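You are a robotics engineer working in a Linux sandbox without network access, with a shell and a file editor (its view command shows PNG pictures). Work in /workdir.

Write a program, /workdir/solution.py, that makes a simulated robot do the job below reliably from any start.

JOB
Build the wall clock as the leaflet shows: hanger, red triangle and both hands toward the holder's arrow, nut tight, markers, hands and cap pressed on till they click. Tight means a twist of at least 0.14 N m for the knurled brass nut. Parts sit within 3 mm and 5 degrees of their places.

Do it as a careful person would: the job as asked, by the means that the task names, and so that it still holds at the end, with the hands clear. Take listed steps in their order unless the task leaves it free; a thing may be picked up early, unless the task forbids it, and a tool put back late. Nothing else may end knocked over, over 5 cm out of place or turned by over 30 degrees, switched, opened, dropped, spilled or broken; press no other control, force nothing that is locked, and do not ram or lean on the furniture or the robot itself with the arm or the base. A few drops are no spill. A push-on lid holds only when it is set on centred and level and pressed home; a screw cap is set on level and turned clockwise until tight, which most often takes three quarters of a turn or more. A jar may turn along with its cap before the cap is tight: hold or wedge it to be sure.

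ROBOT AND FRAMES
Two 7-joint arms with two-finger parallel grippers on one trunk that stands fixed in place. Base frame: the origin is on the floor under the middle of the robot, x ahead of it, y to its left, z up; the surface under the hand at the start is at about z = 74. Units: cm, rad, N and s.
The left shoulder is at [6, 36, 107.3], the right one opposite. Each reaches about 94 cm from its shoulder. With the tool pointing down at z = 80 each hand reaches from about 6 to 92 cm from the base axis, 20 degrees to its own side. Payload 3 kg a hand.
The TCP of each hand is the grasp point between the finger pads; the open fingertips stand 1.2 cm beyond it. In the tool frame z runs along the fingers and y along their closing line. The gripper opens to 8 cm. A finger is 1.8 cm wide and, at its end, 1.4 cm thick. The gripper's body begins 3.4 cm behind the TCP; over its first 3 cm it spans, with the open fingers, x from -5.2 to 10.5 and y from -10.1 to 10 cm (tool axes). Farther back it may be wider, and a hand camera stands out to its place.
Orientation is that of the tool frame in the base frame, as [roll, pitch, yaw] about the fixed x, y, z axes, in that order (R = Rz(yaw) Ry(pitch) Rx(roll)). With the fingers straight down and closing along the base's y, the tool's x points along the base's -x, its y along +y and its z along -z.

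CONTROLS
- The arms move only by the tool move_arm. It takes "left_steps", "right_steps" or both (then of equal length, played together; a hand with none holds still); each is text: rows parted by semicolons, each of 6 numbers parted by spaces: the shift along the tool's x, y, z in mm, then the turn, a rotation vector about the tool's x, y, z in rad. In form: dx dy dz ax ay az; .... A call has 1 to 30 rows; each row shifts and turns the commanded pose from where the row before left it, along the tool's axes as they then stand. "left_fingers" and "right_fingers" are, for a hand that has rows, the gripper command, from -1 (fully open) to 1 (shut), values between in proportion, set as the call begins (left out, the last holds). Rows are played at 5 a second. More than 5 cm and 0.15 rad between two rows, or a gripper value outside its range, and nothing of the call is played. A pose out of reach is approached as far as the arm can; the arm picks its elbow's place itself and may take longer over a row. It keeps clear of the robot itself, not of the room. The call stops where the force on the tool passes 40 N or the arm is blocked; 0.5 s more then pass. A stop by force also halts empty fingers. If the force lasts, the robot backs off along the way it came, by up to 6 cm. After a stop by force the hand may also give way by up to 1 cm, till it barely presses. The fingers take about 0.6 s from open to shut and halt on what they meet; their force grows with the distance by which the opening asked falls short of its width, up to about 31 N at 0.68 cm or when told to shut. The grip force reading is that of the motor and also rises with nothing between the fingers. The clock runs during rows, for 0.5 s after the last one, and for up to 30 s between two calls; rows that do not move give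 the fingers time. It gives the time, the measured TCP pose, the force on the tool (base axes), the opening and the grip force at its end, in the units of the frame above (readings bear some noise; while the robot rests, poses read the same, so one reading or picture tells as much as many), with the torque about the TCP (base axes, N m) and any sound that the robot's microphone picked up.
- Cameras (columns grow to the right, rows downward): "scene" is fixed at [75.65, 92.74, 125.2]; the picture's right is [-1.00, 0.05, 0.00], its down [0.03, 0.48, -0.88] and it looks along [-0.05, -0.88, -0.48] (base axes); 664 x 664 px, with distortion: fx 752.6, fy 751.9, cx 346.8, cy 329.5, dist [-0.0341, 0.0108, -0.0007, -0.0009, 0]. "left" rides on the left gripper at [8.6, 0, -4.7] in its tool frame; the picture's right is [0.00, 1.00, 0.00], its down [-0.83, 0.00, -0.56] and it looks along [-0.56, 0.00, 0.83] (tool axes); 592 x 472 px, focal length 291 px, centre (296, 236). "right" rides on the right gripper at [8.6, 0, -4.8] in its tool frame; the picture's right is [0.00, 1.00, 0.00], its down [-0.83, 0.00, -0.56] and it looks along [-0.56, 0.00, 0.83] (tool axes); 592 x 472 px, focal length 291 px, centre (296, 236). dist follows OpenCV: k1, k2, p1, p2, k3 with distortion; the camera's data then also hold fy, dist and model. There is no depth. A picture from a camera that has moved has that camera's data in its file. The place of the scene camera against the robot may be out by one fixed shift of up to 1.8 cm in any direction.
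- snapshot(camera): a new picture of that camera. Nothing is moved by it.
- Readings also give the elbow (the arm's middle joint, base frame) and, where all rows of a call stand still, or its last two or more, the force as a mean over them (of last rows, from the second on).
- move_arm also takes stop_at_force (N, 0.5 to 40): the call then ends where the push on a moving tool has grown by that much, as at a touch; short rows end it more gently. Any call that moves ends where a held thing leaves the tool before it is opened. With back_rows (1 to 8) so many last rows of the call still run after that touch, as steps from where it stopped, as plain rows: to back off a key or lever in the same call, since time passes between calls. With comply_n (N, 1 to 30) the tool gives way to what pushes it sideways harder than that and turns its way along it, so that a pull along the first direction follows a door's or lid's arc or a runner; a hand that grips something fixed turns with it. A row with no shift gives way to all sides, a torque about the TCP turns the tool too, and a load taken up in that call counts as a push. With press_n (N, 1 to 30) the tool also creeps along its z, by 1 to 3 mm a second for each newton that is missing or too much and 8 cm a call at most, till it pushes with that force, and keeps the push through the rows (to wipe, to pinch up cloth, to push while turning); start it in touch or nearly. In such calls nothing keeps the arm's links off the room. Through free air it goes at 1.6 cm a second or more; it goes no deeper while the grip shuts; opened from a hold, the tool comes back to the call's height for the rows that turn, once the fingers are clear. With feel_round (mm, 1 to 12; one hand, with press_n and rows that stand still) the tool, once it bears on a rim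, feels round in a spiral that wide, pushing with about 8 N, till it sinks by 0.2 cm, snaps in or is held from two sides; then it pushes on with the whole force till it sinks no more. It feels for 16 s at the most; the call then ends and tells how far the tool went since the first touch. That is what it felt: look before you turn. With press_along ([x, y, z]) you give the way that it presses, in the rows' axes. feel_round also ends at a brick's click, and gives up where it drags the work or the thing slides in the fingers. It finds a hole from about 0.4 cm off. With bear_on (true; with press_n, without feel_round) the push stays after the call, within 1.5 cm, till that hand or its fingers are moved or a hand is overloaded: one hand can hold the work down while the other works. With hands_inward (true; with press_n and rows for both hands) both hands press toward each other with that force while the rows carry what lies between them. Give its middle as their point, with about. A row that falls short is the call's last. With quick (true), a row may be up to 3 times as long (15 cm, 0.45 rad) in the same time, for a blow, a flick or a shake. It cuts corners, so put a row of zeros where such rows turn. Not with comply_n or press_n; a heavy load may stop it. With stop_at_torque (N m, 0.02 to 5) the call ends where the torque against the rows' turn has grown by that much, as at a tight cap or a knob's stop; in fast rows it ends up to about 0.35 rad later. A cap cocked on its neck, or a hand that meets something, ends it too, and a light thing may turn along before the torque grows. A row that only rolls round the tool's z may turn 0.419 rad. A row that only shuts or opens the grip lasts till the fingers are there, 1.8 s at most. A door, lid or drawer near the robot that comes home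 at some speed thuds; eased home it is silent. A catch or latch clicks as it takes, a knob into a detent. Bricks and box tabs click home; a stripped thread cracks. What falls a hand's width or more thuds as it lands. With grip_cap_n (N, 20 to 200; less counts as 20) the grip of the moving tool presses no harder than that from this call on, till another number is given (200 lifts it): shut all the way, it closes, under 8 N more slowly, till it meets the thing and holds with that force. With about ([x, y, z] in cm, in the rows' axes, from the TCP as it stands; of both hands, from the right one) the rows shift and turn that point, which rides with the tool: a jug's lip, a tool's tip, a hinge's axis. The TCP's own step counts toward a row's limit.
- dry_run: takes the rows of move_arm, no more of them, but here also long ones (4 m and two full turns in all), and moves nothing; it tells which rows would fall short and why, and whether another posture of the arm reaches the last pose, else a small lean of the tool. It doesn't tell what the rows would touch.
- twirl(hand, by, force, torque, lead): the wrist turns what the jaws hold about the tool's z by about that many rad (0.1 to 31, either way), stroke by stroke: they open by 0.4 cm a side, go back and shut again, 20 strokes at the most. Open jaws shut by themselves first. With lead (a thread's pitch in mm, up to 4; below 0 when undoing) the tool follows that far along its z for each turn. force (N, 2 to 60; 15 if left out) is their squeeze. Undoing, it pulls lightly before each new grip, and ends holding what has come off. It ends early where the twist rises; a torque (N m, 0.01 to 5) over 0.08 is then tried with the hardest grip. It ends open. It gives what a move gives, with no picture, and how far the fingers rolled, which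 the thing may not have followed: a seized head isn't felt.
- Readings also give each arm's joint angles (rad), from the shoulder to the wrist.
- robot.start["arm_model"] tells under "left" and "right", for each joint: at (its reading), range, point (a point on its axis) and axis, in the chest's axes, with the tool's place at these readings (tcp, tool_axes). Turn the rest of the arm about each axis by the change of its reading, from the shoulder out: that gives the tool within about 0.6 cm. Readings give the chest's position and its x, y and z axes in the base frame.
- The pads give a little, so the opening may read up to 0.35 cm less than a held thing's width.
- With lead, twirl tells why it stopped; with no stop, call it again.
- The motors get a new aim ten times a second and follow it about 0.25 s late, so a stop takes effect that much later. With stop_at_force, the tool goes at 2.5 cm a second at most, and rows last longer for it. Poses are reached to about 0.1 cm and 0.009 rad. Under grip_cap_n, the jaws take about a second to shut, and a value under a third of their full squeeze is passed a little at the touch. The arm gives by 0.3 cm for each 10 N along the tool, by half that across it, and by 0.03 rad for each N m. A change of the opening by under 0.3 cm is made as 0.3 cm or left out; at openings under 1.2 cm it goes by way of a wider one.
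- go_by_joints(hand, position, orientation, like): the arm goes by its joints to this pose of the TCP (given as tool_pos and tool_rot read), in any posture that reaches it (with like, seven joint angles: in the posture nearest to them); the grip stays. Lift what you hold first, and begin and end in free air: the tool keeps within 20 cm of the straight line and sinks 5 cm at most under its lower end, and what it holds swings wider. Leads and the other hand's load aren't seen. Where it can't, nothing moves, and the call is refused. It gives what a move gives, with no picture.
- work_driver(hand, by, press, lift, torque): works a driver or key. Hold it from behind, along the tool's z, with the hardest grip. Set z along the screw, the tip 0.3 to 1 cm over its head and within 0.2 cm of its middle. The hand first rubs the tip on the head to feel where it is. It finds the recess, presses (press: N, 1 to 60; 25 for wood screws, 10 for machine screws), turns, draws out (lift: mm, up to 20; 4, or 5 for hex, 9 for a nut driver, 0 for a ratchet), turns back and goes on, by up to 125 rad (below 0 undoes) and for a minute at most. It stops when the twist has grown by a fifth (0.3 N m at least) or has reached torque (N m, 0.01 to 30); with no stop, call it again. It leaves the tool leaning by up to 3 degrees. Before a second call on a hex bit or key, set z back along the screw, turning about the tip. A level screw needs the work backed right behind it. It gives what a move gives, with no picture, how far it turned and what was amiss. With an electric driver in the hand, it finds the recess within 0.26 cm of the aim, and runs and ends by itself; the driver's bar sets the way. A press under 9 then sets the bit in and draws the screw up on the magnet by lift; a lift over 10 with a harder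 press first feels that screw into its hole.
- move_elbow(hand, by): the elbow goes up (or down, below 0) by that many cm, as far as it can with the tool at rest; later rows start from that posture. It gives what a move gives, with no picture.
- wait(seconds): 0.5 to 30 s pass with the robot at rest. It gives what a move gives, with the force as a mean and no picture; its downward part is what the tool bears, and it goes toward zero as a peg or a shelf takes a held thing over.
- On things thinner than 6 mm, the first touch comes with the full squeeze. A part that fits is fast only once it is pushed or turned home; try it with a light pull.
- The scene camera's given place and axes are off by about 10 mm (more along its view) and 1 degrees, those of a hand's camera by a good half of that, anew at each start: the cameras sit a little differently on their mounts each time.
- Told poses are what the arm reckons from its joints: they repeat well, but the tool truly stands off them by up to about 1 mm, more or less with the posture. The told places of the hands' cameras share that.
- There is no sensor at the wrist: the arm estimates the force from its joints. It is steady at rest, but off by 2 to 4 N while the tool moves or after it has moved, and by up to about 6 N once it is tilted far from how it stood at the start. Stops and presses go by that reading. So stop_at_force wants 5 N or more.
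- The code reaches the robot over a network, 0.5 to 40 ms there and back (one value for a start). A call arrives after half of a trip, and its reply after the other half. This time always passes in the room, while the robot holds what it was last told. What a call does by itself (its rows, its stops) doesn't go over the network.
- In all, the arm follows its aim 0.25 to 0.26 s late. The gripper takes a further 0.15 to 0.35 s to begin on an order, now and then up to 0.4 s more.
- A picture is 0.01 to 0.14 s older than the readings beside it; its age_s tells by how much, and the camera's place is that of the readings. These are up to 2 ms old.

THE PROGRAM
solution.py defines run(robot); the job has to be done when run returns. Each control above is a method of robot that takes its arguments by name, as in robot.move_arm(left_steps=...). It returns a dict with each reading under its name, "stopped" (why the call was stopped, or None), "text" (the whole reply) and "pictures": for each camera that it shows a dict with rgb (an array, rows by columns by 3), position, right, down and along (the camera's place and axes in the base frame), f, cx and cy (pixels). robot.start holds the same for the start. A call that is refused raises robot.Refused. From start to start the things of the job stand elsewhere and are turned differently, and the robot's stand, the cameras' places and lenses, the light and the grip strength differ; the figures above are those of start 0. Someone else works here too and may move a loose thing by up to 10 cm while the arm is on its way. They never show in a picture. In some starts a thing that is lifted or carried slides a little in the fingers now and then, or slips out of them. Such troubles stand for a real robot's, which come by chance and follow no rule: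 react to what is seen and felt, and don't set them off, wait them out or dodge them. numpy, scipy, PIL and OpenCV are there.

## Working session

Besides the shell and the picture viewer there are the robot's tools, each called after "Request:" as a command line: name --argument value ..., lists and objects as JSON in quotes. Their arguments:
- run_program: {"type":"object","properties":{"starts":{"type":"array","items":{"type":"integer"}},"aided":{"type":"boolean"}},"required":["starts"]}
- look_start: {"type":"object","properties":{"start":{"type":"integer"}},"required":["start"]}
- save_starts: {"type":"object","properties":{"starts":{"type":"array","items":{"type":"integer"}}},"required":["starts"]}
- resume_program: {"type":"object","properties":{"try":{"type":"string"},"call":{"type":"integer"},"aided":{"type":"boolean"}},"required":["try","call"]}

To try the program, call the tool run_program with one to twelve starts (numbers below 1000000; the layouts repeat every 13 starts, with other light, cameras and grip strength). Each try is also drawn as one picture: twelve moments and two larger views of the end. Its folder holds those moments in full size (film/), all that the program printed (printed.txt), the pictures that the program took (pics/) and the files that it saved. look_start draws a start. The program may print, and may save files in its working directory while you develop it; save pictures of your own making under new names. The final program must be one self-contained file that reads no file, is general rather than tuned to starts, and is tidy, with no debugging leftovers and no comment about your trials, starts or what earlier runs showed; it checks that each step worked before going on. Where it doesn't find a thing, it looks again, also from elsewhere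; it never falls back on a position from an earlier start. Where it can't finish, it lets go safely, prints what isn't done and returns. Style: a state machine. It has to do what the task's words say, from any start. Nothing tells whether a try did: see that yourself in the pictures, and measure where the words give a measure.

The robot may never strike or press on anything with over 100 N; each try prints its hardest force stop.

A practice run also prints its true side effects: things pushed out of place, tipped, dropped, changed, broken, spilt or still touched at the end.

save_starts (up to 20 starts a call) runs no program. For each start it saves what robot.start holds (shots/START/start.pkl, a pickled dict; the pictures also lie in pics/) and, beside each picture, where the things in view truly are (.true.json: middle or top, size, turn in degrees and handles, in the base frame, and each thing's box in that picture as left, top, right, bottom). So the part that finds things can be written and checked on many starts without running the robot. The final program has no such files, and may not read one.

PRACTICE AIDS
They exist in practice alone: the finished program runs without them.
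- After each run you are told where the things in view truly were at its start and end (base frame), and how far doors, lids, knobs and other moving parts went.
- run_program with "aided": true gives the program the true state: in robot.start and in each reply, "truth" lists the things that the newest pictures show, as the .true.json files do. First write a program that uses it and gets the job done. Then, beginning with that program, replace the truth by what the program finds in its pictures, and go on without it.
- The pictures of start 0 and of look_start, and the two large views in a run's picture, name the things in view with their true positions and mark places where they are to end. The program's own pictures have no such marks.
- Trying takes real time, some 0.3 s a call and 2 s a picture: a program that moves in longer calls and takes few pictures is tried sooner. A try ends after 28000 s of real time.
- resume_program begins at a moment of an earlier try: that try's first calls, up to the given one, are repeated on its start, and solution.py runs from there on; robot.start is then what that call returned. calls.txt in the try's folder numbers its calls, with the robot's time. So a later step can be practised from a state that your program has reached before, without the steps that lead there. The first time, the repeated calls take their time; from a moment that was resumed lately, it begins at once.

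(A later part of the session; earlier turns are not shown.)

```bash
cd /workdir && cat src/p8*.py
```

```text
# -------------------------------------------------------------------------- the state machine

# Views of the holder for calibration: azimuth from the arm's own, distance, lean, roll, aside.
CALIBRATION_VIEWS = {
    "left": [(-0.3, 22, 0.35, 0.3, 0), (0, 24, 0.8, 0, -0.2), (0, 20, 0.4, 0, 0), (0, 28, 0.1, 0, 0),
             (0.8, 22, 0.3, 0, 0), (1.6, 22, 0.5, 0, 0), (1.6, 25, 0.1, -0.2, 0), (2.4, 24, 0, 0.2, 0),
             (3.14, 22, -0.2, 0, 0), (3.14, 28, 0, 0, 0)],
    "right": [(0.3, 22, 0.45, -0.3, 0), (0, 24, 0.8, 0, -0.2), (0, 20, 0.4, 0, 0), (0, 28, 0.4, 0, 0),
              (-0.8, 22, 0.4, 0.2, 0), (-1.6, 25, 0.1, 0.3, 0), (-2.4, 26, -0.2, 0.2, 0),
              (-3.14, 25, -0.35, 0, 0), (-3.14, 28, -0.2, 0, 0)]}
OVERVIEWS = {"left": [(64, 34), (70, 46), (70, 22)], "right": [(66, -10), (68, -24), (62, 2)]}
RASTER = [np.array([x, y, 0.0]) for y in (4, -18, 26, -40, 48) for x in (62, 82)]
# Offsets toward the hand's camera and across; a slide along its line of sight is hard to see.
PECKS = [(0, 0), (0, 0), (0.13, 0), (-0.13, 0), (0.26, 0), (-0.26, 0), (0, 0.1), (0, -0.1), (0.39, 0), (-0.39, 0)]
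POCKET_PECKS = [(0, 0), (0, 0), *circle(0.09, count=4)[:, :2], *circle(0.17, count=6)[:, :2]]
NUT_STROKE, FREE_THREAD = 4.3, 28.0
NUT_FLATS = 1.99                          # the opening reads less where the pads lie flat on the nut
PATIENCE = 24                             # troubles that one step may have


class State(Enum):
    """Each state is the method of Job with that name; it returns the state that follows."""
    CALIBRATE = "calibrate"
    SURVEY = "survey"
    FIND_PART = "find_part"
    PICK_PART = "pick_part"
    CARRY_PART = "carry_part"
    FIT_PART = "fit_part"
    CHECK_PART = "check_part"
    CHECK_MOVEMENT = "check_movement"
    LAY_DOWN = "lay_down"
    DRAG_PART = "drag_part"
    TIP_PART = "tip_part"
    PRESS_MARKERS = "press_markers"
    LIFT_DIAL = "lift_dial"
    SEAT_DIAL = "seat_dial"
    PUT_BACK_DIAL = "put_back_dial"
    CHECK_DIAL = "check_dial"
    TURN_DIAL = "turn_dial"
    RUN_DOWN_NUT = "run_down_nut"
    TIGHTEN_NUT = "tighten_nut"
    INSPECT = "inspect"
    RECOVER = "recover"
    NEXT_STEP = "next_step"
    DONE = "done"


@dataclass
class Step:
    """A step of the leaflet, the state that takes it up, and what is known while it lasts."""
    name: str
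    state: State
    part: Part = None
    troubles: int = 0
    hints: tuple = ()                     # where its part was last seen, the latest first
    spots: tuple = ()                     # where its part was gone for in vain
    tried: tuple = ()                     # the hand's poses so far, in grasping and in setting on
    askew: np.ndarray = None              # the part's pose where it sits badly on its seat
    misfits: int = 0                      # how often it did so since it last lay on the table
    holes: list = None                    # that the part may go to
    hole: int = None                      # that it is going to
    azimuth: float = 0.0                  # of the hand that sets it on
    clicked: bool = False

    def attempts(self, pose):
        return sum(gap(spot, pose) < 1.2 for spot in self.spots)


def put(part, **known):
    return [Step(part.name, State.FIND_PART, part, **known) for _ in part.holes]


def put_nut(**known):
    return [*put(NUT, **known), Step("running the nut down", State.RUN_DOWN_NUT),
            Step("aligning the dial", State.CHECK_DIAL)]


def leaflet():
    return [Step("finding the holder", State.CALIBRATE), Step("finding the parts", State.SURVEY),
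            *put(MOVEMENT), *put(SPACER), Step("dial", State.LIFT_DIAL),
            *put(WASHER), *put_nut(), Step("tightening the nut", State.TIGHTEN_NUT),
            *put(GOLD), Step("pressing the gold markers", State.PRESS_MARKERS),
            *put(WHITE), Step("pressing the white markers", State.PRESS_MARKERS),
            *put(HOUR), *put(MINUTE), *put(CAP), Step("last inspection", State.INSPECT)]


class Job:
    def __init__(self, robot):
        self.link = Link(robot)
        self.arms = self.left, self.right = Arm(self.link, "left"), Arm(self.link, "right")
        self.left.other, self.right.other = self.right, self.left
        self.bench = Bench()
        self.steps = leaflet()
        self.stale = True                 # the stock has to be looked at anew
        self.grasp = self.shove = None    # the latest that were planned
        self.hold = None                  # of the part in a hand
        self.cradle = self.first_cradle = None        # while the dial is carried, and as it was lifted
        self.unpressed = []               # (marker, hole) of those that have not clicked yet
        self.nut_turned = 0.0
        self.faults = []                  # what can't be mended

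    @property
    def step(self):
        return self.steps[0]

    def run(self, state=State.CALIBRATE):
        troubles = (Trouble, self.link.robot.Refused, ValueError, cv2.error)      # the last two from a useless picture
        while state is not State.DONE:
            try:
                state = getattr(self, state.value)()
            except troubles as trouble:
                print(f"{self.step.name}: {trouble}")
                self.step.troubles += 1
                state = State.RECOVER if self.step.troubles <= PATIENCE + 3 else State.DONE
        for arm in self.arms:
            with suppress(*troubles):
                arm.withdraw()
                arm.park()
        undone = self.faults + [step.name for step in self.steps]
        print("not done: " + ", ".join(undone) if undone else "the clock is built")

    def next_step(self):
        self.steps.pop(0)
        return self.step.state if self.steps else State.DONE

    def again(self):
        return self.step.state if self.step.troubles <= PATIENCE else State.DONE

    def recover(self):
        """Gets the hands safe after trouble, and decides where to go on."""
        step, hold = self.step, self.hold
        self.stale = True
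        if self.cradle is not None:
            return State.SEAT_DIAL if step.troubles % 3 and step.troubles <= PATIENCE else State.PUT_BACK_DIAL
        if hold is not None and hold.firm:
            hold.arm.rise(1.5)
            return State.CARRY_PART if step.troubles % 3 and step.troubles <= PATIENCE else State.LAY_DOWN
        if hold is not None:
            step.hints, self.hold = (hold.pose, *step.hints[:1]), None
            if step.holes and step.troubles <= PATIENCE and gap(hold.pose, self.bench.seat(step.part, step.hole)) < 1.5:
                hold.arm.rise(4)
                return State.CHECK_MOVEMENT if step.part is MOVEMENT else State.CHECK_PART
        for arm in self.arms:
            with suppress(Trouble):
                arm.withdraw()
        return self.again()

    # ------------------------------------------------------------------------------- looking

    def overviews(self, arm):
        """Views from high above the table, each from another place."""
        for x, y in OVERVIEWS[arm.side]:
            arm.alone().travel(arm.viewpoint((x, y, 0), 44, 0), opening=8)
            yield arm.look()

    def search(self, arm, finder, top):
        """Looks for a thing with a top of that height till finder(view, near, radius) sees it."""
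        sightings = (finder(view, view.middle(top), 30) for view in self.overviews(arm))
        return next((pose for pose in sightings if pose is not None), None)

    def views_of(self, arm, place, distance, slant=None):
        """A view of a place from above, and one at a slant, along an azimuth or against it."""
        room, outward = self.bench.room(), arm.outward(place)
        turn = 0.9 * arm.sign + (0 if slant is None else wrap(slant - outward - 0.9 * arm.sign, np.pi))
        for azimuth, lean in ((outward, 0.6), (outward + turn, 0.0)):
            pose = arm.viewpoint(place, distance, azimuth, lean)
            pose = pose if arm.reaches(pose) else arm.viewpoint(place, distance, azimuth + np.pi * arm.sign, lean)
            arm.alone().travel(moved(pose, up=max(0, room.headroom(hand_balls(pose, 8), 2))), opening=8, leeway=7)
            yield arm.look()

    def calibrate(self):
        """Finds the holder with each arm, and from it how the arm's camera sits."""
        for arm in self.arms:
            holder = self.search(arm, find_holder, HOLDER_TOP)
            if holder is None:
                raise Trouble("the holder is not in sight")
            mount, holder[2], views = np.r_[0, 0, holder[2] - HOLDER_TOP, 0, 0, 0], HOLDER_TOP, []
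            for k, (azimuth, distance, *slant) in enumerate(CALIBRATION_VIEWS[arm.side]):
                arm.travel(arm.viewpoint(holder, distance, arm.outward(holder) + azimuth, *slant),
                           opening=(8, 5.5, 3, 1.5)[k % 4], rest=4)
                views.append(arm.look())
            mount, holder, support = calibrate(views, holder, mount + arm.mount)
            if support < 0.7:
                raise Trouble(f"the {arm.side} camera could not be calibrated")
            if arm is self.left:
                self.bench.holder = level((*holder[:2], HOLDER_TOP), holder[5])
            arm.mount, arm.shift = mount, arm.shift + (self.bench.holder - holder)[:3]
        return State.NEXT_STEP

    def survey(self):
        for tray in (BOARD, BLOCK):
            if tray not in self.bench.trays:
                self.survey_trays(tray)
        return State.NEXT_STEP

    def survey_dial(self):
        dial, bench = self.search(self.left, find_dial, DIAL_STAND), self.bench
        if dial is None:
            raise Trouble("the dial is not in sight on its stand")
        bench.stand = dial if bench.dial is None else moved(bench.stand, (dial - bench.dial)[:3])
        bench.dial = dial

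    def survey_movement(self):
        """Finds the movement from above and looks at it closely; anew, if it is gone by then."""
        self.survey_dial()
        self.bench.stock[MOVEMENT] = stock = []
        for _ in range(2):
            place = None if stock else self.search(self.left, find_movement, 0)
            pose = None if place is None else self.examine(self.left, MOVEMENT, place)
            stock += [] if pose is None else [pose]

    def survey_trays(self, wanted):
        for view in self.overviews(self.right):
            if wanted in [tray for tray in (BOARD, BLOCK) if self.bench.take_stock(view, tray)]:
                return
        raise Trouble(f"the {wanted.name} is not in sight")

    def sightings(self, part, spots, looks):
        """The poses of what looks like a loose part round some spots."""
        for spot in (np.r_[spot[:2], 0] for spot in spots):
            arm = min(self.arms, key=lambda arm: gap(arm.shoulder, spot))
            for view in islice(self.views_of(arm, spot - 3 * heading(arm.outward(spot)), 26), looks):
                poses = (self.examine(arm, part, place) for place in self.bench.suspects(view, part, spot)[:3])
                yield from (pose for pose in poses if pose is not None)

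    def search_stray(self, part):
        """Looks where a part was last seen, then all over.  What could not be had before comes last."""
        step, doubtful = self.step, []
        trays = [pose for tray, pose in self.bench.trays.items() if tray is part.tray]
        for spots, looks, trust in ((step.hints[:1], 2, 0), (step.hints[1:], 1, 5), (trays + RASTER, 1, np.inf)):
            for pose in self.sightings(part, spots, looks):
                if step.attempts(pose) < 2:
                    return pose
                doubtful.append(pose)
            if doubtful and min(map(step.attempts, doubtful)) < trust:
                return min(doubtful, key=step.attempts)
        step.troubles += 5
        raise Trouble(f"the {part.name} is nowhere in sight")

    def examine(self, arm, part, place):
        """The pose of a loose part near a place, if a close look shows one."""
        across = bearing(thing_axes(place)[:, 0]) + np.pi / 2 if part.pointer else None
        views = list(self.views_of(arm, place, 14 + 1.5 * part.extent, across))
        room, best, merit = self.bench.room(), None, 0.0
        for pose, score in self.bench.strays(views, part, place, 1.5, fine=True)[:4]:
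            pose = face_hanger(views, pose) if part is MOVEMENT else pose
            if pose is not None and score > 0.25:
                pose, support = measure(views, part, pose)
                score, hover = scan(views, part, [pose], 0)[1], room.hover(part, pose)
                worth = support + score + 0.5 * points_so(views, part, pose) - np.clip(2 * abs(hover) - 0.5, 0, 0.6)
                slim = np.sin(tilt_of(pose)) * (part is WASHER)       # edge on, it fits any straight edge
                if support > 0.6 + 0.2 * slim and score > 0.3 and worth > merit:
                    best, merit = moved(pose, up=-hover * (abs(hover) < 0.35)), worth + 0.08
        return best

    # ---------------------------------------------------------------- the parts that are pinched

    def seats(self):
        return {hole: self.bench.seat(self.step.part, hole) for hole in self.step.holes}

    def find_part(self):
        step, part, bench = self.step, self.step.part, self.bench
        pose, step.askew = step.askew, None
        step.holes = [hole for hole in part.holes if hole not in bench.filled]
        if pose is None and (self.stale or part not in bench.stock):
            if part is MOVEMENT:
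                self.survey_movement()
            else:
                self.survey_trays(part.tray)
            self.stale = False
        stuck = False
        if pose is None and len(bench.stock[part]) >= len(step.holes):
            pose, step.holes = bench.stock[part][0], step.holes[:1]
        elif pose is None:
            pose = self.search_stray(part)
            stuck = step.attempts(pose) % 4 == 3
            if part is NUT and step.hints and thing_axes(pose)[:, 2] @ thing_axes(step.hints[0])[:, 2] < 0:
                pose = turned_over(part, pose)        # it looks alike both ways up
        step.hole, step.clicked = step.holes[0], False
        step.hints, step.spots = (pose, *step.hints[:1]), (*step.spots, pose)
        arms, room = self.arms if part is MOVEMENT else self.arms[::-1], bench.room(without=pose)
        self.shove = None if stuck else choose_shove(room, arms, part, pose)
        if self.shove is not None:
            return State.TIP_PART
        self.grasp = None if stuck else choose_grasp(room, arms, part, pose, self.seats(), step.tried)
        if self.grasp is None:
            return State.DRAG_PART
        step.tried += (self.grasp.hand,)
        return State.PICK_PART

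    def drag_part(self):
        """Draws a part into the open under a fingertip."""
        step, pose = self.step, self.step.hints[0]
        arm, hand, shift = choose_drag(self.bench.room(without=pose), self.arms, step.part, pose)
        arm.travel(moved(hand, up=1.5), opening=0, grip_cap_n=SOFT_GRIP)
        arm.graze(hand[2], 0.5)
< truncated lines 297-378 >
...art.  Where it catches, one with a bore feels round; another is tried beside the spot."""
        step, part, hold, arm = self.step, self.step.part, self.hold, self.hold.arm
        idle, self.link.sounds = arm.load, ""
        goal, enough = part.sink
        bored = not (part.pin or part.body)
        for k, aside in enumerate(PECKS[:4] if bored else POCKET_PECKS if part.body else PECKS):
            if k and bored:
                arm.feel(0.25, 8)
            elif k:
                hold.sag(np.clip(self.above_seat() - part.entry, 0, 0.5))
                arm.rise(0.4)
                self.take_aim(self.above_seat() - 0.1, aside)
            if self.above_seat() >= enough:
                arm.sink(self.above_seat() - goal)
            if self.above_seat() < max(enough, goal + 0.2):
                break
        else:
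            raise Trouble(f"the {part.name} does not go on")
        if part.clicks and not arm.press(idle, 26, self.steer) and not self.steer():
            arm.ease(idle)
            raise Trouble(f"the {part.name} has turned in the fingers")
        step.clicked = self.link.clicked()
        arm.ease(idle)
        hold.release()
        self.hold = None
        arm.rise(part.entry + 2.5)
        return State.CHECK_MOVEMENT if part is MOVEMENT else State.CHECK_PART

    def steer(self):
        """Keeps a held clock hand on the arrow, and returns whether it is.  Once it has clicked, it is too late."""
        hold, astray = self.hold, 0.0
        for tries_left in (2, 1, 0) if hold.part.pointer else ():
            hold.look(hold.arm.look())
            astray = wrap(hold.pose[5] - self.bench.seat(hold.part)[5])
            if not (tries_left and 0.015 < abs(astray) < 0.1):
                break
            hold.arm.nudge(0, -astray)
        return abs(astray) < 0.035

    def check_part(self):
        step, part, bench, arm = self.step, self.step.part, self.bench, self.grasp.hold.arm
        view, least = arm.look(), 0.55 if part.pin else 0.45      # a printed ring looks much like a marker
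        bench.sight(view)
        pose = find_on_seat([view], part, bench.seat(part, step.hole), least)
        if pose is None:
            views = list(self.views_of(arm, bench.seat(part, step.hole), 17))
            bench.sight(views[0])
            pose = find_on_seat(views, part, bench.seat(part, step.hole), least, anyhow=True)
        seat = bench.seat(part, step.hole)
        if pose is None:
            step.hints = (seat, *step.hints[:1])
            raise Trouble(f"the {part.name} is not on its seat")
        if not step.clicked and (part.clicks or pose[2] - seat[2] > part.resting + 0.45 or tilt_of(pose) > 0.2):
            step.askew, step.misfits = pose, step.misfits + 1
            raise Trouble(f"the {part.name} is not down on its seat")
        if part.blade and abs(wrap(pose[5] - bench.holder[5])) > np.radians(5):
            self.faults.append(f"the {part.name} toward the arrow: it has clicked on askew")
        if bench.dial_on:
            bench.fitted.append((part, step.hole))
        if part.pin and not step.clicked:
            self.unpressed.append((part, step.hole))
        return State.NEXT_STEP

    def check_movement(self):
        seat = self.bench.seat(MOVEMENT)
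        views = list(self.views_of(self.grasp.hold.arm, seat, 21))
        pose, support = fit(views, IN_POCKET, seat, (0.3, 0.3, 0.3, 0.05, 0.05, 0.1), ROUGH)
        if support < 0.5 or gap(pose, seat) > 0.3 or pose[2] > seat[2] + 0.3 or tilt_of(pose) > 0.06:
            self.step.hints = (seat, *self.step.hints[:1])
            raise Trouble("the movement is not down in its pocket")
        self.bench.movement = level((*pose[:2], POCKET_FLOOR), pose[5])
        return State.NEXT_STEP

    def lay_down(self):
        """Lays the held part on the table, to take it anew."""
        hold, room = self.hold, self.bench.room()
        hand = resting_place(room, hold, self.step.troubles)
        hold.arm.go(*low_route(room, hold, moved(hand, up=1.5)), step=2.5, rest=2)
        hold.arm.sink(1.55)
        self.step.hints = (hold.pose, *self.step.hints[:1])
        hold.release()
        self.hold = None
        hold.arm.rise(4)
        self.step.troubles, self.step.misfits = self.step.troubles + 1, 0
        return self.again()

    def press_markers(self):
        """Presses the markers home with a fingertip, each till it clicks."""
        arm, bench = self.left.alone(), self.bench
        arm.travel(arm.viewpoint(bench.dial, 20, arm.outward(bench.dial), 0.35), opening=0, grip_cap_n=FULL_GRIP)
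        if not bench.sight(arm.look()):
            raise Trouble("the dial is not on its seat")
        while self.unpressed:
            part, hole = self.unpressed[0]
            seat = bench.seat(part, hole)
            touch = hand_pose(seat[:3] + (part.height + tip_depth(0)) * UP, arm.outward(seat))
            arm.travel(moved(touch, up=1.2), above=9.3)
            idle, self.link.sounds = arm.load, ""
            arm.sink(1.9, 8)
            if abs(arm.pose[2] - touch[2]) > 0.45:
                bench.fitted.remove(self.unpressed.pop(0))
                self.step.troubles += 1
                self.steps.insert(0, Step(part.name, State.FIND_PART, part, hints=(seat,)))
                raise Trouble("it is not down in its hole")
            clicked = arm.press(idle, 28)
            arm.rise(1.5)
            if not clicked and self.step.troubles % 3 < 2:    # silent under three such pushes, it was home before
                raise Trouble("a marker did not click")
            self.step.troubles += not clicked
            self.unpressed.pop(0)
        return State.NEXT_STEP

    # ------------------------------------------------------------------------------ the dial

    def reach_under_rim(self, arm, cradle, slack, up=0.0):
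        """Lowers a hand beside the dial; its fingertips would tip the dial if they came down on it."""
        dial = self.bench.dial
        arm.travel(moved(cradle.pose(arm, slack, up), up=5), above=9.5, opening=cradle.OPENINGS[arm.side])
        seen = sight_dial(arm, dial)
        if gap(seen, dial) > 1.2:
            raise Trouble("the dial is no longer where it was")
        hand = cradle.pose(arm, slack + max(0, arm.sign * (seen - dial)[:3] @ heading(cradle.line)), up)
        arm.go(moved(hand, up=5))
        arm.approach(hand, 0.5)

    def lift_dial(self):
        left, right, bench = self.left, self.right, self.bench
        if bench.dial_on:
            return State.CHECK_DIAL
        self.survey_dial()
        left.go(left.viewpoint(moved(bench.dial, (-3, 0, 0)), 24, np.pi / 2))
        bench.dial = sight_dial(left, bench.dial)
        push, cradle = dial_grasp(self.arms, bench.dial, bench.dial_turn())
        self.reach_under_rim(right.alone(), cradle, max(0, 2.2 - np.linalg.norm(push)), -0.3)
        if push.any():
            toward = push / np.linalg.norm(push)
            start = left.wound(hand_pose(bench.dial[:3] - 11.5 * toward, bearing(toward)))
            left.travel(moved(start, up=4), above=9.5, opening=4)
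            left.approach(start, 0.5)
            left.go(moved(start, push + 1.33 * toward), step=0.25)
            left.go(moved(start, push), step=1)
            bench.dial = moved(bench.dial, push)
        self.reach_under_rim(left, cradle, 2, -0.3)
        dial = cradle.look(bench.dial)
        cradle.middle, bench.dial = dial[:3], level(dial, dial[5])
        self.cradle, self.first_cradle = cradle, copy(cradle)
        cradle.move(cradle.poses(up=-0.3), step=0.4)
        return State.SEAT_DIAL

    def shift_dial(self, shift, line, lean=Cradle.LEAN, **options):
        bench, cradle = self.bench, self.cradle
        bench.dial = level(bench.dial[:3] + shift, bench.dial[5] + line - cradle.line)
        cradle.sweep(cradle.middle + shift, line, lean, **options)

    def raise_dial(self):
        cradle = self.cradle
        self.shift_dial((DIAL_STAND + 3 - cradle.middle[2]) * UP, cradle.line, cradle.lean, step=0.5)

    def seated_line(self):
        """The cradle's line at the holder that turns the triangle as near to the arrow as may be."""
        return np.clip(self.cradle.line + self.bench.dial_turn(), *SEATED_LINES)

    def seat_dial(self):
        """Threads the dial onto the shaft, looking at it before each of the shaft's steps."""
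        bench, cradle = self.bench, self.cradle
        self.raise_dial()
        if cradle.look(bench.dial)[2] < bench.dial[2] - 1:
            raise Trouble("the dial did not come up")
        self.shift_dial(np.r_[(bench.movement - bench.dial)[:2], 0], self.seated_line())
        for underside in (SHAFT_TIP + 0.8, SHAFT_TIP + 0.3, SHAFT_SLEEVE + 0.3, SHAFT_BRASS + 0.3, SHAFT_BRASS - 0.8):
            bench.dial = seen = cradle.look(bench.dial)
            cradle.seesaw += 0.6 * DIAL_RADIUS * thing_axes(seen)[:, 2] @ heading(cradle.line)
            shift = bench.movement[:3] + underside * UP - on(seen, -DIAL_THICK * UP)
            self.shift_dial(shift, self.seated_line(), step=0.3, stop_at_force=14)
        if cradle.look(bench.dial)[2] > bench.dial[2] + 0.4:
            raise Trouble("the dial has caught on the shaft")
        bench.dial[2], bench.dial_on, self.cradle = DIAL_SEAT, True, None
        cradle.set_down(DIAL_SEAT)
        cradle.leave()
        return State.CHECK_DIAL

    def put_back_dial(self):
        cradle, first = self.cradle, self.first_cradle
        self.raise_dial()
        self.shift_dial(np.r_[(first.middle - cradle.middle)[:2], 0], first.line, first.lean)
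        self.bench.dial[2], self.cradle = DIAL_STAND, None
        cradle.set_down(DIAL_STAND)
        cradle.leave()
        return self.again()

    def check_dial(self):
        arm, bench = self.left.alone(), self.bench
        arm.travel(arm.viewpoint(bench.dial, 20, arm.pose[3], 0.2))
        dial, support = fit([arm.look()], dial_shape(), bench.dial, (0.5, 0.5, 0.5, 0.05, 0.05, 0.2), (12,) + ROUGH)
        if support < 0.45 or dial[2] > DIAL_SEAT + 0.3 or gap(dial, bench.movement) > 0.4:
            raise Trouble("the dial is not down on the shaft")
        bench.dial = level((*dial[:2], DIAL_SEAT), dial[5])
        return State.NEXT_STEP if abs(bench.dial_turn()) < 0.025 else State.TURN_DIAL

    def turn_dial(self):
        """Turns the dial on the shaft, stroke by stroke, till its triangle points at the arrow."""
        bench, cradle = self.bench, Cradle(self.arms, self.bench.dial, SEATED_LINES.mean(), touch=Cradle.RAMP)
        for arm in self.arms:
            self.reach_under_rim(arm, cradle, 1.5)
        for _ in range(22):
            bench.dial[5] = cradle.look(bench.dial)[5]
            turn = np.clip(bench.dial_turn(), -np.ptp(SEATED_LINES), np.ptp(SEATED_LINES))
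            if abs(turn) < 0.014:
                cradle.leave()
                return State.CHECK_DIAL
            cradle.line = SEATED_LINES.mean() - turn / 2
            cradle.move(cradle.poses(1.2, 0.1), step=1)
            cradle.settle((0.1, 0), (0.1, 0.5))
            cradle.line += turn
            bench.dial[5] += turn
            cradle.settle((0.1, 0.5))
            cradle.set_down(DIAL_SEAT)
        raise Trouble("the dial does not turn")

    # -------------------------------------------------------------------------------- the nut

    def reach_for_nut(self):
        """Brings the left hand over the nut; returns its pose round it, wound fully back."""
        arm, bench = self.left.alone(), self.bench
        azimuth = arm.outward(bench.dial) + 4.8
        arm.travel(hand_pose(bench.dial[:3] + 6.5 * UP, azimuth), opening=3.2)
        if not bench.sight(arm.look()):
            raise Trouble("the dial is not on its seat")
        return hand_pose(bench.dial[:3] + (0.4 + tip_depth(0)) * UP, azimuth)

    def take_nut(self, hand, force):
        arm = self.left
        arm.twist(arm.pose[3] - hand[3], 0.41)
        arm.approach(hand, 0.6)
        arm.grip(force)
        if not 1.7 < arm.opening < 2.4:
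            raise Trouble("the nut is not between the fingers")

    def run_down_nut(self):
        """Spins the nut down the thread till about a turn is left."""
        arm, hand = self.left, self.reach_for_nut()
        while self.nut_turned < FREE_THREAD:
            self.take_nut(hand, SOFT_GRIP)
            arm.twist(NUT_STROKE, 0.3)
            arm.open(3.2)
            self.nut_turned += NUT_STROKE
        arm.rise(5)
        return State.NEXT_STEP

    def tighten_nut(self):
        """Turns the nut on till it has twice resisted hard enough to pry the jaws apart."""
        arm, hand, pried = self.left, self.reach_for_nut(), 0
        for _ in range(8):
            if pried < 2:
                self.take_nut(hand, WRENCH_GRIP)
                pried += self.wrench(arm)
                arm.open(3.2)
        arm.rise(5)
        if not pried and self.step.troubles < PATIENCE:
            self.bench.fitted.remove((NUT, None))
            self.step.troubles, self.nut_turned = self.step.troubles + 6, 0.0
            self.steps[:0] = put_nut(askew=turned_over(NUT, self.bench.seat(NUT)))
            raise Trouble("it spins without taking the thread, so it is turned over")
        if pried < 2 or not self.bench.sight(arm.look()):
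            raise Trouble("the nut does not come tight")
        if abs(wrap(self.bench.dial[5] - self.bench.holder[5] + POCKET_PLAY)) > 0.047:
            self.take_nut(hand - [0, 0, 0, 2.5, 0, 0], FULL_GRIP)
            arm.twist(-2.5, 0.2)
            self.steps.insert(0, Step("aligning the dial", State.CHECK_DIAL))
            self.steps[1].troubles += 3
            raise Trouble("it has turned along with the nut")
        return State.NEXT_STEP

    def wrench(self, arm):
        """One stroke.  To pry the jaws off the nut's flats takes more than 0.14 N m, even with a weak grip."""
        least = arm.opening
        for _ in range(int(NUT_STROKE / 0.14)):
            arm.twist(0.14, 0.14)
            least = min(least, arm.opening)
            if least < NUT_FLATS and arm.opening > least + 0.05:
                return True
        return False

    def inspect(self):
        """Looks over the finished clock."""
        bench = self.bench
        views = list(self.views_of(self.arms[self.step.troubles % 2], bench.dial, 22))
        if not bench.sight(views[0]) or abs(wrap(bench.dial[5] - bench.holder[5])) > np.radians(5):
            raise Trouble("the dial does not point at the arrow")
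        for part, hole in bench.fitted:
            if (part.pin or part is CAP) and find_on_seat(views, part, bench.seat(part, hole)) is None:
                raise Trouble(f"a {part.name} is not in its place")
        minute, support = fit(views, MINUTE.shape, bench.seat(MINUTE), (0.05, 0.05, 0.15, 0.02, 0.02, 0.1))
        if support < 0.35 or abs(wrap(minute[5] - bench.holder[5])) > np.radians(5):
            raise Trouble("the minute hand does not point at the arrow")
        return State.NEXT_STEP


def run(robot):
    Job(robot).run()
```

```bash
cd /workdir && sed -n 290,385p src/p8*.py
```

```text
    def drag_part(self):
        """Draws a part into the open under a fingertip."""
        step, pose = self.step, self.step.hints[0]
        arm, hand, shift = choose_drag(self.bench.room(without=pose), self.arms, step.part, pose)
        arm.travel(moved(hand, up=1.5), opening=0, grip_cap_n=SOFT_GRIP)
        arm.graze(hand[2], 0.5)
        arm.nudge(0.12)
        return self.stroke(arm, shift)

    def tip_part(self):
        """Tips a clock hand that stands on edge onto its underside."""
        arm, hand, shift = self.shove
        arm.travel(moved(hand, up=1.5), opening=0, grip_cap_n=SOFT_GRIP)
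        arm.approach(hand)
        return self.stroke(arm, shift)

    def stroke(self, arm, shift):
        """Ends a drag or a shove, after which the part has to be found anew."""
        step, pose = self.step, self.step.hints[0]
        self.link.follow({arm: [moved(arm.pose, shift)]}, step=0.25, stop_at_force=15)
        arm.rise(4)
        arm.open(2)
        step.hints, step.troubles, self.stale = (moved(pose, shift), pose), step.troubles + 1, True
        return self.again()

    def pick_part(self):
        step, part, grasp, arm = self.step, self.step.part, self.grasp, self.grasp.hold.arm
        arm.alone().travel(moved(grasp.hand, grasp.way, up=3), opening=grasp.opening)
        views, spread = [arm.look()], (0.2, 0.2, 0.03, 0, 0, 0.1 * bool(part.blade))
        pose, support = fit(views, part.shape, grasp.pose, spread)
        if support < 0.7:
            pose, score = scan(views, part, [grasp.pose], 1.0)
            if score < 0.2 or gap(pose, grasp.pose) > 0.7:
                raise Trouble(f"the {part.name} is no longer where it was")
        arm.go(moved(grasp.hand, grasp.way + (pose - grasp.pose)[:3]), step=1.5, rest=2)
        views.append(arm.look())
        pose, support = fit(views, part.shape, pose, spread)
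        if support < 0.5:
            raise Trouble(f"the {part.name} is no longer where it was")
        hand = moved(grasp.hand, (pose - grasp.pose)[:3])
        arm.approach(moved(hand, up=0.4 * grasp.grazing))
        if grasp.grazing and arm.graze(hand[2], 0.4 * part.flat) and not part.flat:
            arm.nudge(-0.1)
        self.hold = Hold(arm, part, grasp.hold.width, arm.pose, pose)
        self.hold.shut()
        self.bench.stock[part] = [other for other in self.bench.stock[part] if other is not grasp.pose]
        self.hold.check()
        arm.go(moved(arm.pose, grasp.way), step=1)
        self.hold.check()
        step.spots = tuple(spot for spot in step.spots if gap(spot, pose) > 1.2)
        return State.CARRY_PART if step.misfits < 2 else State.LAY_DOWN

    def aim(self, height, aside=(0, 0)):
        """The hand's pose that holds the part at a height above its seat."""
        seat = self.bench.seat(self.step.part, self.step.hole)
        if self.step.part.body:                   # it may have caught by its corners
            seat[5] += (0, -0.015, 0.015)[self.step.troubles % 3]
        hand = self.hold.hand_for(moved(seat, up=height), self.step.azimuth)
        return moved(hand, rotation(0, 0, hand[3]) @ (*aside, 0))

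    def take_aim(self, height, aside=(0, 0)):
        """Measures the held part and its seat in one picture, and lines them up."""
        hold, lean = self.hold, self.hold.lean
        view = hold.arm.look()
        hold.look(view)
        self.bench.sight(view)
        if abs(hold.lean - lean) > 0.2:
            raise Trouble(f"the {hold.part.name} has turned in the fingers")
        hold.arm.go(self.aim(height, aside), step=0.8, rest=2)

    def above_seat(self):
        self.hold.check()
        return self.hold.pose[2] - self.bench.seat(self.step.part, self.step.hole)[2]

    def carry_part(self):
        step, hold, room = self.step, self.hold, self.bench.room()
        ways = sorted(islice(placements(room, hold, self.seats()), 24), key=lambda way: repeats(way[1], step.tried))
        for hole, hand in ways[:6]:
            if hold.arm.could_go(moved(hand, up=4), hand):
                step.hole, step.azimuth, step.tried = hole, hand[3], (*step.tried, hand)
                hold.arm.go(*low_route(room, hold, self.aim(step.part.entry + 2)), step=2.5, rest=2)
                for height in (0.5, 0.25):
                    self.take_aim(step.part.entry + height)
                return State.FIT_PART
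        return State.LAY_DOWN

    def fit_part(self):
        """Lowers the part.  Where it catches, one with a bore feels round; another is tried beside the spot."""
        step, part, hold, arm = self.step, self.step.part, self.hold, self.hold.arm
        idle, self.link.sounds = arm.load, ""
        goal, enough = part.sink
        bored = not (part.pin or part.body)
        for k, aside in enumerate(PECKS[:4] if bored else POCKET_PECKS if part.body else PECKS):
            if k and bored:
                arm.feel(0.25, 8)
```

```bash
cd /workdir && cat src/p6*.py
```

```text
# ----------------------------------------------------------------------------------- the arms

FULL_GRIP, WRENCH_GRIP, SOFT_GRIP = 200, 32, 20
FULL_STRETCH = 70.7
STILL = np.zeros(6)
FINGERTIPS = slice(20)                    # among the balls that cover a hand


class Trouble(Exception):
    """A step did not go as meant; a fresh look may mend it."""


def tip_depth(lean):
    """How far the lowest point of the fingertips lies under the TCP."""
    return 0.5 * abs(np.sin(lean)) + 0.8 * np.cos(lean) + 0.4


def hand_balls(hand, opening):
    """Balls (x, y, z, radius) that cover a hand with a margin, beginning with its fingertips."""
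    finger = [(x, y, 0.8, 0.44) for x in (-0.5, 0.5) for y in (0.4, 1.0)]
    finger += [(x, y, 1.06, 0.15) for x in (-0.76, 0.76) for y in (0.1, 0.7, 1.3)]
    finger += [(x, 0.7, z, 0.7) for x in (-0.25, 0.25) for z in (0, -1)] + [(0, 1.5, -2.3, 1.25)]
    balls = [(x, side * (y + opening / 2), z, radius) for x, y, z, radius in finger for side in (1, -1)]
    balls += [(x, y, -4.45, 1.4) for x in (-1.6, 1.6) for y in np.arange(-9, 9.1, 1.5)]
    balls += [(-5.0, y, -4.7, 0.8) for y in np.arange(-4.2, 4.3, 1.05)]
    balls += [(x, y, z, 0.9) for x, z in ((9.5, -5.2), (7.8, -6.2), (10.9, -7.2)) for y in (-1.5, 0, 1.5)]
    balls = np.array(balls)
    balls[:, :3] = balls[:, :3] @ hand_axes(*hand[3:]).T + hand[:3]
    return balls


def rows_between(start, end, count):
    """Rows for move_arm that lead a hand evenly from one pose to another."""
    rows, axes = [], hand_axes(*start[3:])
    for pose in np.linspace(start, end, count + 1)[1:]:
        after = hand_axes(*pose[3:])
        rows.append(np.r_[10 * (end - start)[:3] @ axes / count, Rotation.from_matrix(axes.T @ after).as_rotvec()])
        axes = after
    return rows


def as_text(rows):
    return "; ".join(" ".join(f"{x:.5f}" for x in row) for row in rows)


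class Link:
    """The robot, its latest readings, and the sounds heard since they were last cleared."""

    def __init__(self, robot):
        self.robot, self.reply, self.sounds = robot, robot.start, ""

    def play(self, rows, **options):
        """Plays rows for some arms together; returns why they were stopped, if they were."""
        for k in range(0, max(map(len, rows.values())), 30):
            steps = {f"{arm.side}_steps": as_text(own[k:k + 30]) for arm, own in rows.items()}
            self.reply = self.robot.move_arm(**steps, **options)
            self.sounds += f" {self.reply.get('heard') or ''}"
            if self.reply["stopped"]:
                return self.reply["stopped"]
        return None

    def follow(self, paths, step=4.5, swing=0.13, rest=1, **options):
        """Leads some arms together from where they are through lists of poses."""
        rows = {arm: [] for arm in paths}
        now = {arm: arm.pose for arm in paths}
        for poses in zip(*paths.values()):
            ways = np.array([pose - now[arm] for arm, pose in zip(paths, poses)])
            count = int(max(np.linalg.norm(ways[:, :3], axis=1).max() / step,
                            np.linalg.norm(ways[:, 3:], axis=1).max() / swing)) + 1
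            for arm, pose in zip(paths, poses):
                rows[arm] += rows_between(now[arm], pose, count)
                now[arm] = pose
        return self.play({arm: own + [STILL] * rest for arm, own in rows.items()}, **options)

    def clicked(self):
        return "snap" in self.sounds or "click" in self.sounds


class Arm:
    """One arm with its camera."""

    def __init__(self, link, side):
        self.link, self.side = link, side
        self.sign = 1 if side == "left" else -1
        self.shift = -74.0 * UP           # from its readings to the frame that both arms share
        self.shoulder = np.array([6.0, 36.0 * self.sign, 107.3]) + self.shift
        self.other = None
        self.white, self.mount = None, np.zeros(6)
        self.cramped = False

    def reading(self, name):
        return np.array(self.link.reply[f"{self.side}_{name}"], float)

    @property
    def pose(self):
        place = self.reading("tool_pos") + self.shift
        azimuth, lean, roll = attitude(Rotation.from_euler("xyz", self.reading("tool_rot")).as_matrix())
        wound = self.outward(place) + self.sign * (np.pi + self.reading("joint angles")[6])
        return np.r_[place, wound + wrap(azimuth - wound), lean, roll]

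    @property
    def opening(self):
        return float(self.reading("opening"))

    @property
    def squeezes(self):
        return self.reading("grasp_force") > 1.2

    @property
    def load(self):
        """The upward force on the tool."""
        return self.reading("wrist_force")[2]

    @property
    def down(self):
        """Which way is down, in the tool's axes."""
        return (-UP @ hand_axes(*self.pose[3:])).tolist()

    # reach

    def outward(self, place):
        return bearing(place[:3] - self.shoulder)

    def wound(self, pose):
        """The same pose, with its azimuth counted within the wrist's range."""
        middle = self.outward(pose) + self.sign * 2.36
        return np.r_[pose[:3], middle + wrap(pose[3] - middle), pose[4:]]

    def stretch(self, pose):
        """How far the wrist joint lies from the shoulder."""
        along = hand_axes(*pose[3:])[:, 2]
        back = self.shoulder - (pose[:3] - 20.7 * along)
        return np.hypot(np.sqrt(back @ back - (back @ along) ** 2) - 8.8, back @ along)

    def reaches(self, pose):
        forearm = (0.9 * heading(self.outward(pose)) - 0.42 * UP) @ hand_axes(*pose[3:])
        turn = pose[3] - self.outward(pose)
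        wrist = turn + wrap(bearing(forearm) - turn) - self.sign * 2.36
        return abs(wrist) <= 2.8 and self.stretch(pose) <= FULL_STRETCH

    def drawn_in(self, pose):
        """A pose, moved toward the shoulder by as much as it is out of reach."""
        return moved(pose, -1.1 * max(0, self.stretch(pose) - FULL_STRETCH) * heading(self.outward(pose)))

    def route(self, start, goal, step, swing=0.12):
        """Poses from a start to a goal, all within reach."""
        count = int(max(np.linalg.norm((goal - start)[:3]) / step, np.linalg.norm((goal - start)[3:]) / swing)) + 1
        return np.array([start, *map(self.drawn_in, np.linspace(start, goal, count + 1)[1:-1]), goal])

    def could_go(self, *poses):
        """Asks the robot whether the arm can go on through some poses."""
        self.alone().unbend(poses[0])
        rows, now = [], self.pose
        for pose in poses:
            way = self.route(now, pose, 15, 0.6)
            rows += [rows_between(start, end, 1)[0] for start, end in zip(way, way[1:])]
            now = pose
        reply = self.link.robot.dry_run(**{f"{self.side}_steps": as_text(rows[:30])})
        return f"{self.side} hand would fall short" not in reply

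    # motions

    def fingers(self, opening):
        return {} if opening is None else {f"{self.side}_fingers": 1 - min(opening, 8.0) / 4}

    def go(self, *poses, opening=None, leeway=1.5, **options):
        """Moves through free air."""
        stopped = self.link.follow({self: poses}, **self.fingers(opening), **options)
        if stopped:
            raise Trouble(f"the {self.side} arm was stopped: {stopped}")
        short = np.linalg.norm((self.pose - poses[-1])[:3])
        self.cramped |= short > 1.5
        if short > leeway:
            raise Trouble(f"the {self.side} arm fell short")

    def travel(self, goal, above=10.5, rest=2, **options):
        """Moves up till the whole hand is above a height, across, and down."""
        self.unbend(goal)
        way = self.route(self.pose, goal, 4.0)
        for pose in way:
            balls = hand_balls(pose, 0)
            pose[2] += max(0, above - (balls[:, 2] - balls[:, 3]).min())
        self.go(*way, goal, rest=rest, **options)

    def rise(self, by):
        self.go(moved(self.pose, up=by), step=1.5)

    def approach(self, goal, step=0.4):
        """Moves gently to where nothing should be in the way."""
        self.go(goal, step=step, stop_at_force=12)

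    def sink(self, depth, force=6):
        """Moves straight down; returns whether something was in the way."""
        return bool(self.link.follow({self: [moved(self.pose, up=-depth)]}, step=0.12, stop_at_force=force))

    def graze(self, height, more):
        """Sinks to a height, or up to so much more, till it touches.  An early stop may be the reading's noise."""
        touched = self.sink(self.pose[2] - height + more, 5)
        return self.sink(self.pose[2] - height + more, 7) if self.pose[2] > height + 0.15 else touched

    def nudge(self, down, turn=0.0):
        """Shifts the commanded pose down and turns it about the vertical, whatever the hand bears on."""
        now = self.pose
        return self.link.play({self: rows_between(now, now + (0, 0, -down, turn, 0, 0), 1) + [STILL] * 2})

    def press(self, idle, limit, ready=lambda: True):
        """Bears down harder and harder till something clicks, with a check before each push."""
        for down in [0.4] + [0.16] * 10:
            if self.link.clicked() or self.load - idle > limit or not ready() or self.nudge(down):
                break
        return self.link.clicked()

    def ease(self, idle):
        """Backs off till the hand hardly presses."""
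        for _ in range(4):
            if self.load - idle > 4:
                self.nudge(-0.035 * (self.load - idle))

    def feel(self, width, force):
        """Feels round, in a spiral of that width, for the hole under what is held."""
        self.link.play({self: [STILL] * 3}, press_n=force, feel_round=10 * width, press_along=self.down)

    def twist(self, angle, step, **options):
        """Rolls the hand round its fingers; clockwise from above where they point down."""
        count = int(abs(angle) / step + 0.999)
        if abs(angle) > 0.02:
            self.link.play({self: [np.r_[np.zeros(5), angle / count]] * count + [STILL] * 2}, **options)

    def grip(self, force=FULL_GRIP, opening=0.0):
        self.link.play({self: [STILL] * 8}, grip_cap_n=force, **self.fingers(opening))

    def open(self, opening):
        self.link.play({self: [STILL] * 4}, **self.fingers(opening))

    def withdraw(self):
        """Lets go and backs out along the fingers."""
        if self.squeezes and self.opening > 0.3:
            self.open(self.opening + 1.2)
        now = self.pose
        if now[2] < 12:
            back = moved(now, -3.5 * hand_axes(*now[3:])[:, 2])
            self.go(back, moved(back, up=4), step=1.5)

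    def unbend(self, goal):
        """Goes by its joints to above a goal.  Rows would leave it twisted, or twist it near its shoulder."""
        joints = self.reading("joint angles")
        twisted = joints[1] < 0.1 or abs(joints[2]) > 1.0 or abs(joints[4]) > 2.2
        if self.cramped or twisted and not self.squeezes:
            if self.pose[2] < 17:
                with suppress(Trouble):
                    self.rise(19 - self.pose[2])
            if self.pose[2] < 12:
                raise Trouble(f"the {self.side} arm can't rise")
            goal = self.drawn_in(moved(goal, up=max(0, 19 - goal[2])))
            outward = self.outward(goal)
            with suppress(self.link.robot.Refused):
                self.link.reply = self.link.robot.go_by_joints(
                    hand=self.side, position=(goal[:3] - self.shift).tolist(),
                    orientation=Rotation.from_matrix(hand_axes(*goal[3:])).as_euler("xyz").tolist(),
                    like=[-self.sign * outward, 0.3, 0, 1.8, 0, 1.1, self.sign * (goal[3] - outward) - np.pi])
                self.cramped = False

    def park(self):
        now, place = self.pose, np.array([59.0, 66.0 * self.sign, 24.0])
        if gap(now, place) > 2:
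            pose = hand_pose(place, now[3])
            self.travel(pose if self.reaches(pose) else hand_pose(place, self.outward(place)), above=18)

    def alone(self):
        """Has the other arm make room."""
        self.other.park()
        return self

    # seeing

    def viewpoint(self, target, distance, azimuth, lean=0.6, roll=0.0, aside=0.0):
        """The pose that shows a target from a distance; with a lean of 0.6 it looks straight down."""
        sight = rotation(0, aside, 0) @ CAMERA_AXES[:, 2]
        return self.drawn_in(hand_pose(target, azimuth, lean, CAMERA + distance * sight, roll))

    def look(self):
        picture = self.link.robot.snapshot(camera=self.side)["pictures"][self.side]
        if self.white is None:
            self.white = table_colour(picture["rgb"])
        return View(picture, self.shift, self.pose, self.opening, self.white, self.mount)


class Hold:
    """A part in a hand: its place and axes in the tool frame."""

    def __init__(self, arm, part, width, hand, pose):
        self.arm, self.part, self.width = arm, part, width
        self.update(hand, pose)
        self.place[1] = 0.0

    def update(self, hand, pose):
        axes = hand_axes(*hand[3:])
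        self.place, self.axes = (pose[:3] - hand[:3]) @ axes, axes.T @ thing_axes(pose)

    def pose_at(self, hand):
        axes = hand_axes(*hand[3:])
        return thing_pose(hand[:3] + axes @ self.place, axes @ self.axes)

    @property
    def pose(self):
        return self.pose_at(self.arm.pose)

    @property
    def firm(self):
        return self.arm.squeezes and -0.5 < self.arm.opening - self.width < 0.2

    @property
    def lean(self):
        """The hand's lean at which the part is upright."""
        return np.arctan2(self.axes[0, 2], -self.axes[2, 2])

    @property
    def spin(self):
        """How far the upright part's x is turned from the hand's azimuth."""
        return bearing(hand_axes(0, self.lean) @ self.axes[:, 0])

    def hand_for(self, seat, azimuth):
        """The hand's pose that sets the part on a seat; a part with a blade decides the azimuth."""
        azimuth = seat[5] - self.spin if self.part.blade else azimuth
        return self.arm.wound(hand_pose(seat, azimuth, self.lean, self.place))

    def shut(self):
        """Shuts the fingers.  Rubber has to stay round: it is held lightly, and taken anew if it is squashed."""
        if self.part is not SPACER:
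            return self.arm.grip()
        for squeeze in (0.4, 0.4, 0.45, 0.5):
            self.arm.grip(opening=self.width - squeeze)
            if self.firm:
                return
            self.release()

    def check(self):
        if not self.firm:
            raise Trouble(f"the {self.part.name} is not in the fingers")

    def look(self, view):
        """Measures the part in the fingers, where it may have slid."""
        self.check()
        pose, support = measure([view], self.part, self.pose)
        if support < 0.35 or points_so([view], self.part, pose) < 0.5:
            raise Trouble(f"the {self.part.name} can't be made out in the fingers")
        self.update(view.hand, pose)

    def sag(self, by):
        """Notes that the part hangs lower than was thought; in the picture it stays where it is."""
        ray = self.place - CAMERA
        self.place = self.place + ray * by / (self.arm.down @ ray)

    def release(self):
        self.arm.open(self.width + 0.9)


class Cradle:
    """The open fingers of both hands as ramps under the dial's rim, their cameras facing its middle."""

    OPENINGS = {"left": 8.0, "right": 1.3}
    LEAN = 0.55
    NOTCH, RAMP = (0.72, 0, -0.8), (0.88, 0, -0.1)        # behind the pads, and on them

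    def __init__(self, arms, middle, line, lean=LEAN, touch=NOTCH):
        self.arms = arms
        self.touch = touch                # where the rim lies on the fingers
        self.middle = middle[:3]          # of the face of a dial that lies as meant
        self.line = line                  # from the right hand to the left one
        self.lean = lean                  # of the right hand, which reaches farther when it leans more
        self.seesaw = 0.0                 # how much higher the left hand stands

    def pose(self, arm, slack=0.0, up=0.0):
        away = np.sqrt(DIAL_RADIUS ** 2 - (self.OPENINGS[arm.side] / 2) ** 2) - 0.1 + slack
        rim = self.middle + (up - DIAL_THICK) * UP + arm.sign * (away * heading(self.line) + self.seesaw * UP)
        azimuth, lean = (self.line + np.pi, self.LEAN) if arm.side == "left" else (self.line, self.lean)
        return hand_pose(rim, azimuth, lean, self.touch)

    def poses(self, slack=0.0, up=0.0):
        return [self.pose(arm, slack, up) for arm in self.arms]

    def move(self, *stations, step=0.3, **options):
        """Leads both hands through pairs of poses."""
        paths = dict(zip(self.arms, zip(*stations)))
        stopped = self.arms[0].link.follow(paths, step=step, swing=0.06 * max(step, 1), rest=2, **options)
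        if stopped:
            raise Trouble(f"the hands were stopped: {stopped}")

    def settle(self, *offsets):
        """Goes gently through some (slack, up) offsets."""
        self.move(*(self.poses(*offset) for offset in offsets), stop_at_force=14)

    def sweep(self, middle, line, lean, step=1.2, **options):
        """Carries the dial to another place, turning the hands' line."""
        start, end, stations = np.r_[self.middle, self.line, self.lean], np.r_[middle, line, lean], []
        for state in np.linspace(start, end, int(np.linalg.norm((end - start) * [1, 1, 1, 10, 15])) + 2)[1:]:
            self.middle, self.line, self.lean = state[:3], state[3], state[4]
            stations.append(self.poses())
        self.move(*stations, step=step, **options)

    def set_down(self, height):
        self.middle, self.seesaw, self.touch = np.r_[self.middle[:2], height], 0.0, self.RAMP
        self.settle((0, 0.1), (1.2, 0.1))

    def leave(self):
        self.move(self.poses(1.2, 9), step=2)

    def look(self, expected):
        """The dial's pose, as the mean of what both cameras show."""
        return np.mean([sight_dial(arm, expected) for arm in self.arms], 0)


def sight_dial(arm, expected):
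    view, shape = arm.look(), dial_shape(bare=True)
    pose = snap(view, shape, expected, 1.2)
    pose, support = fit([view], shape, pose, (0.5, 0.5, 0.5, 0.08, 0.08, 0.08), (14, 9) + ROUGH)
    if support < 0.45 or tilt_of(pose) > 0.15:
        raise Trouble("the dial does not lie level where it should")
    return pose
```

```bash
cd /workdir && head -5 runs/072_start106/calls.txt | cut -c1-300; grep -n "press_n\|feel_round" runs/072_start106/calls.txt | cut -c1-160 | head -40
```

```text
1 2.4 s go_by_joints
2 4.7 s move_arm
3 9.3 s go_by_joints
4 10.9 s move_arm
5 10.9 s snapshot
```

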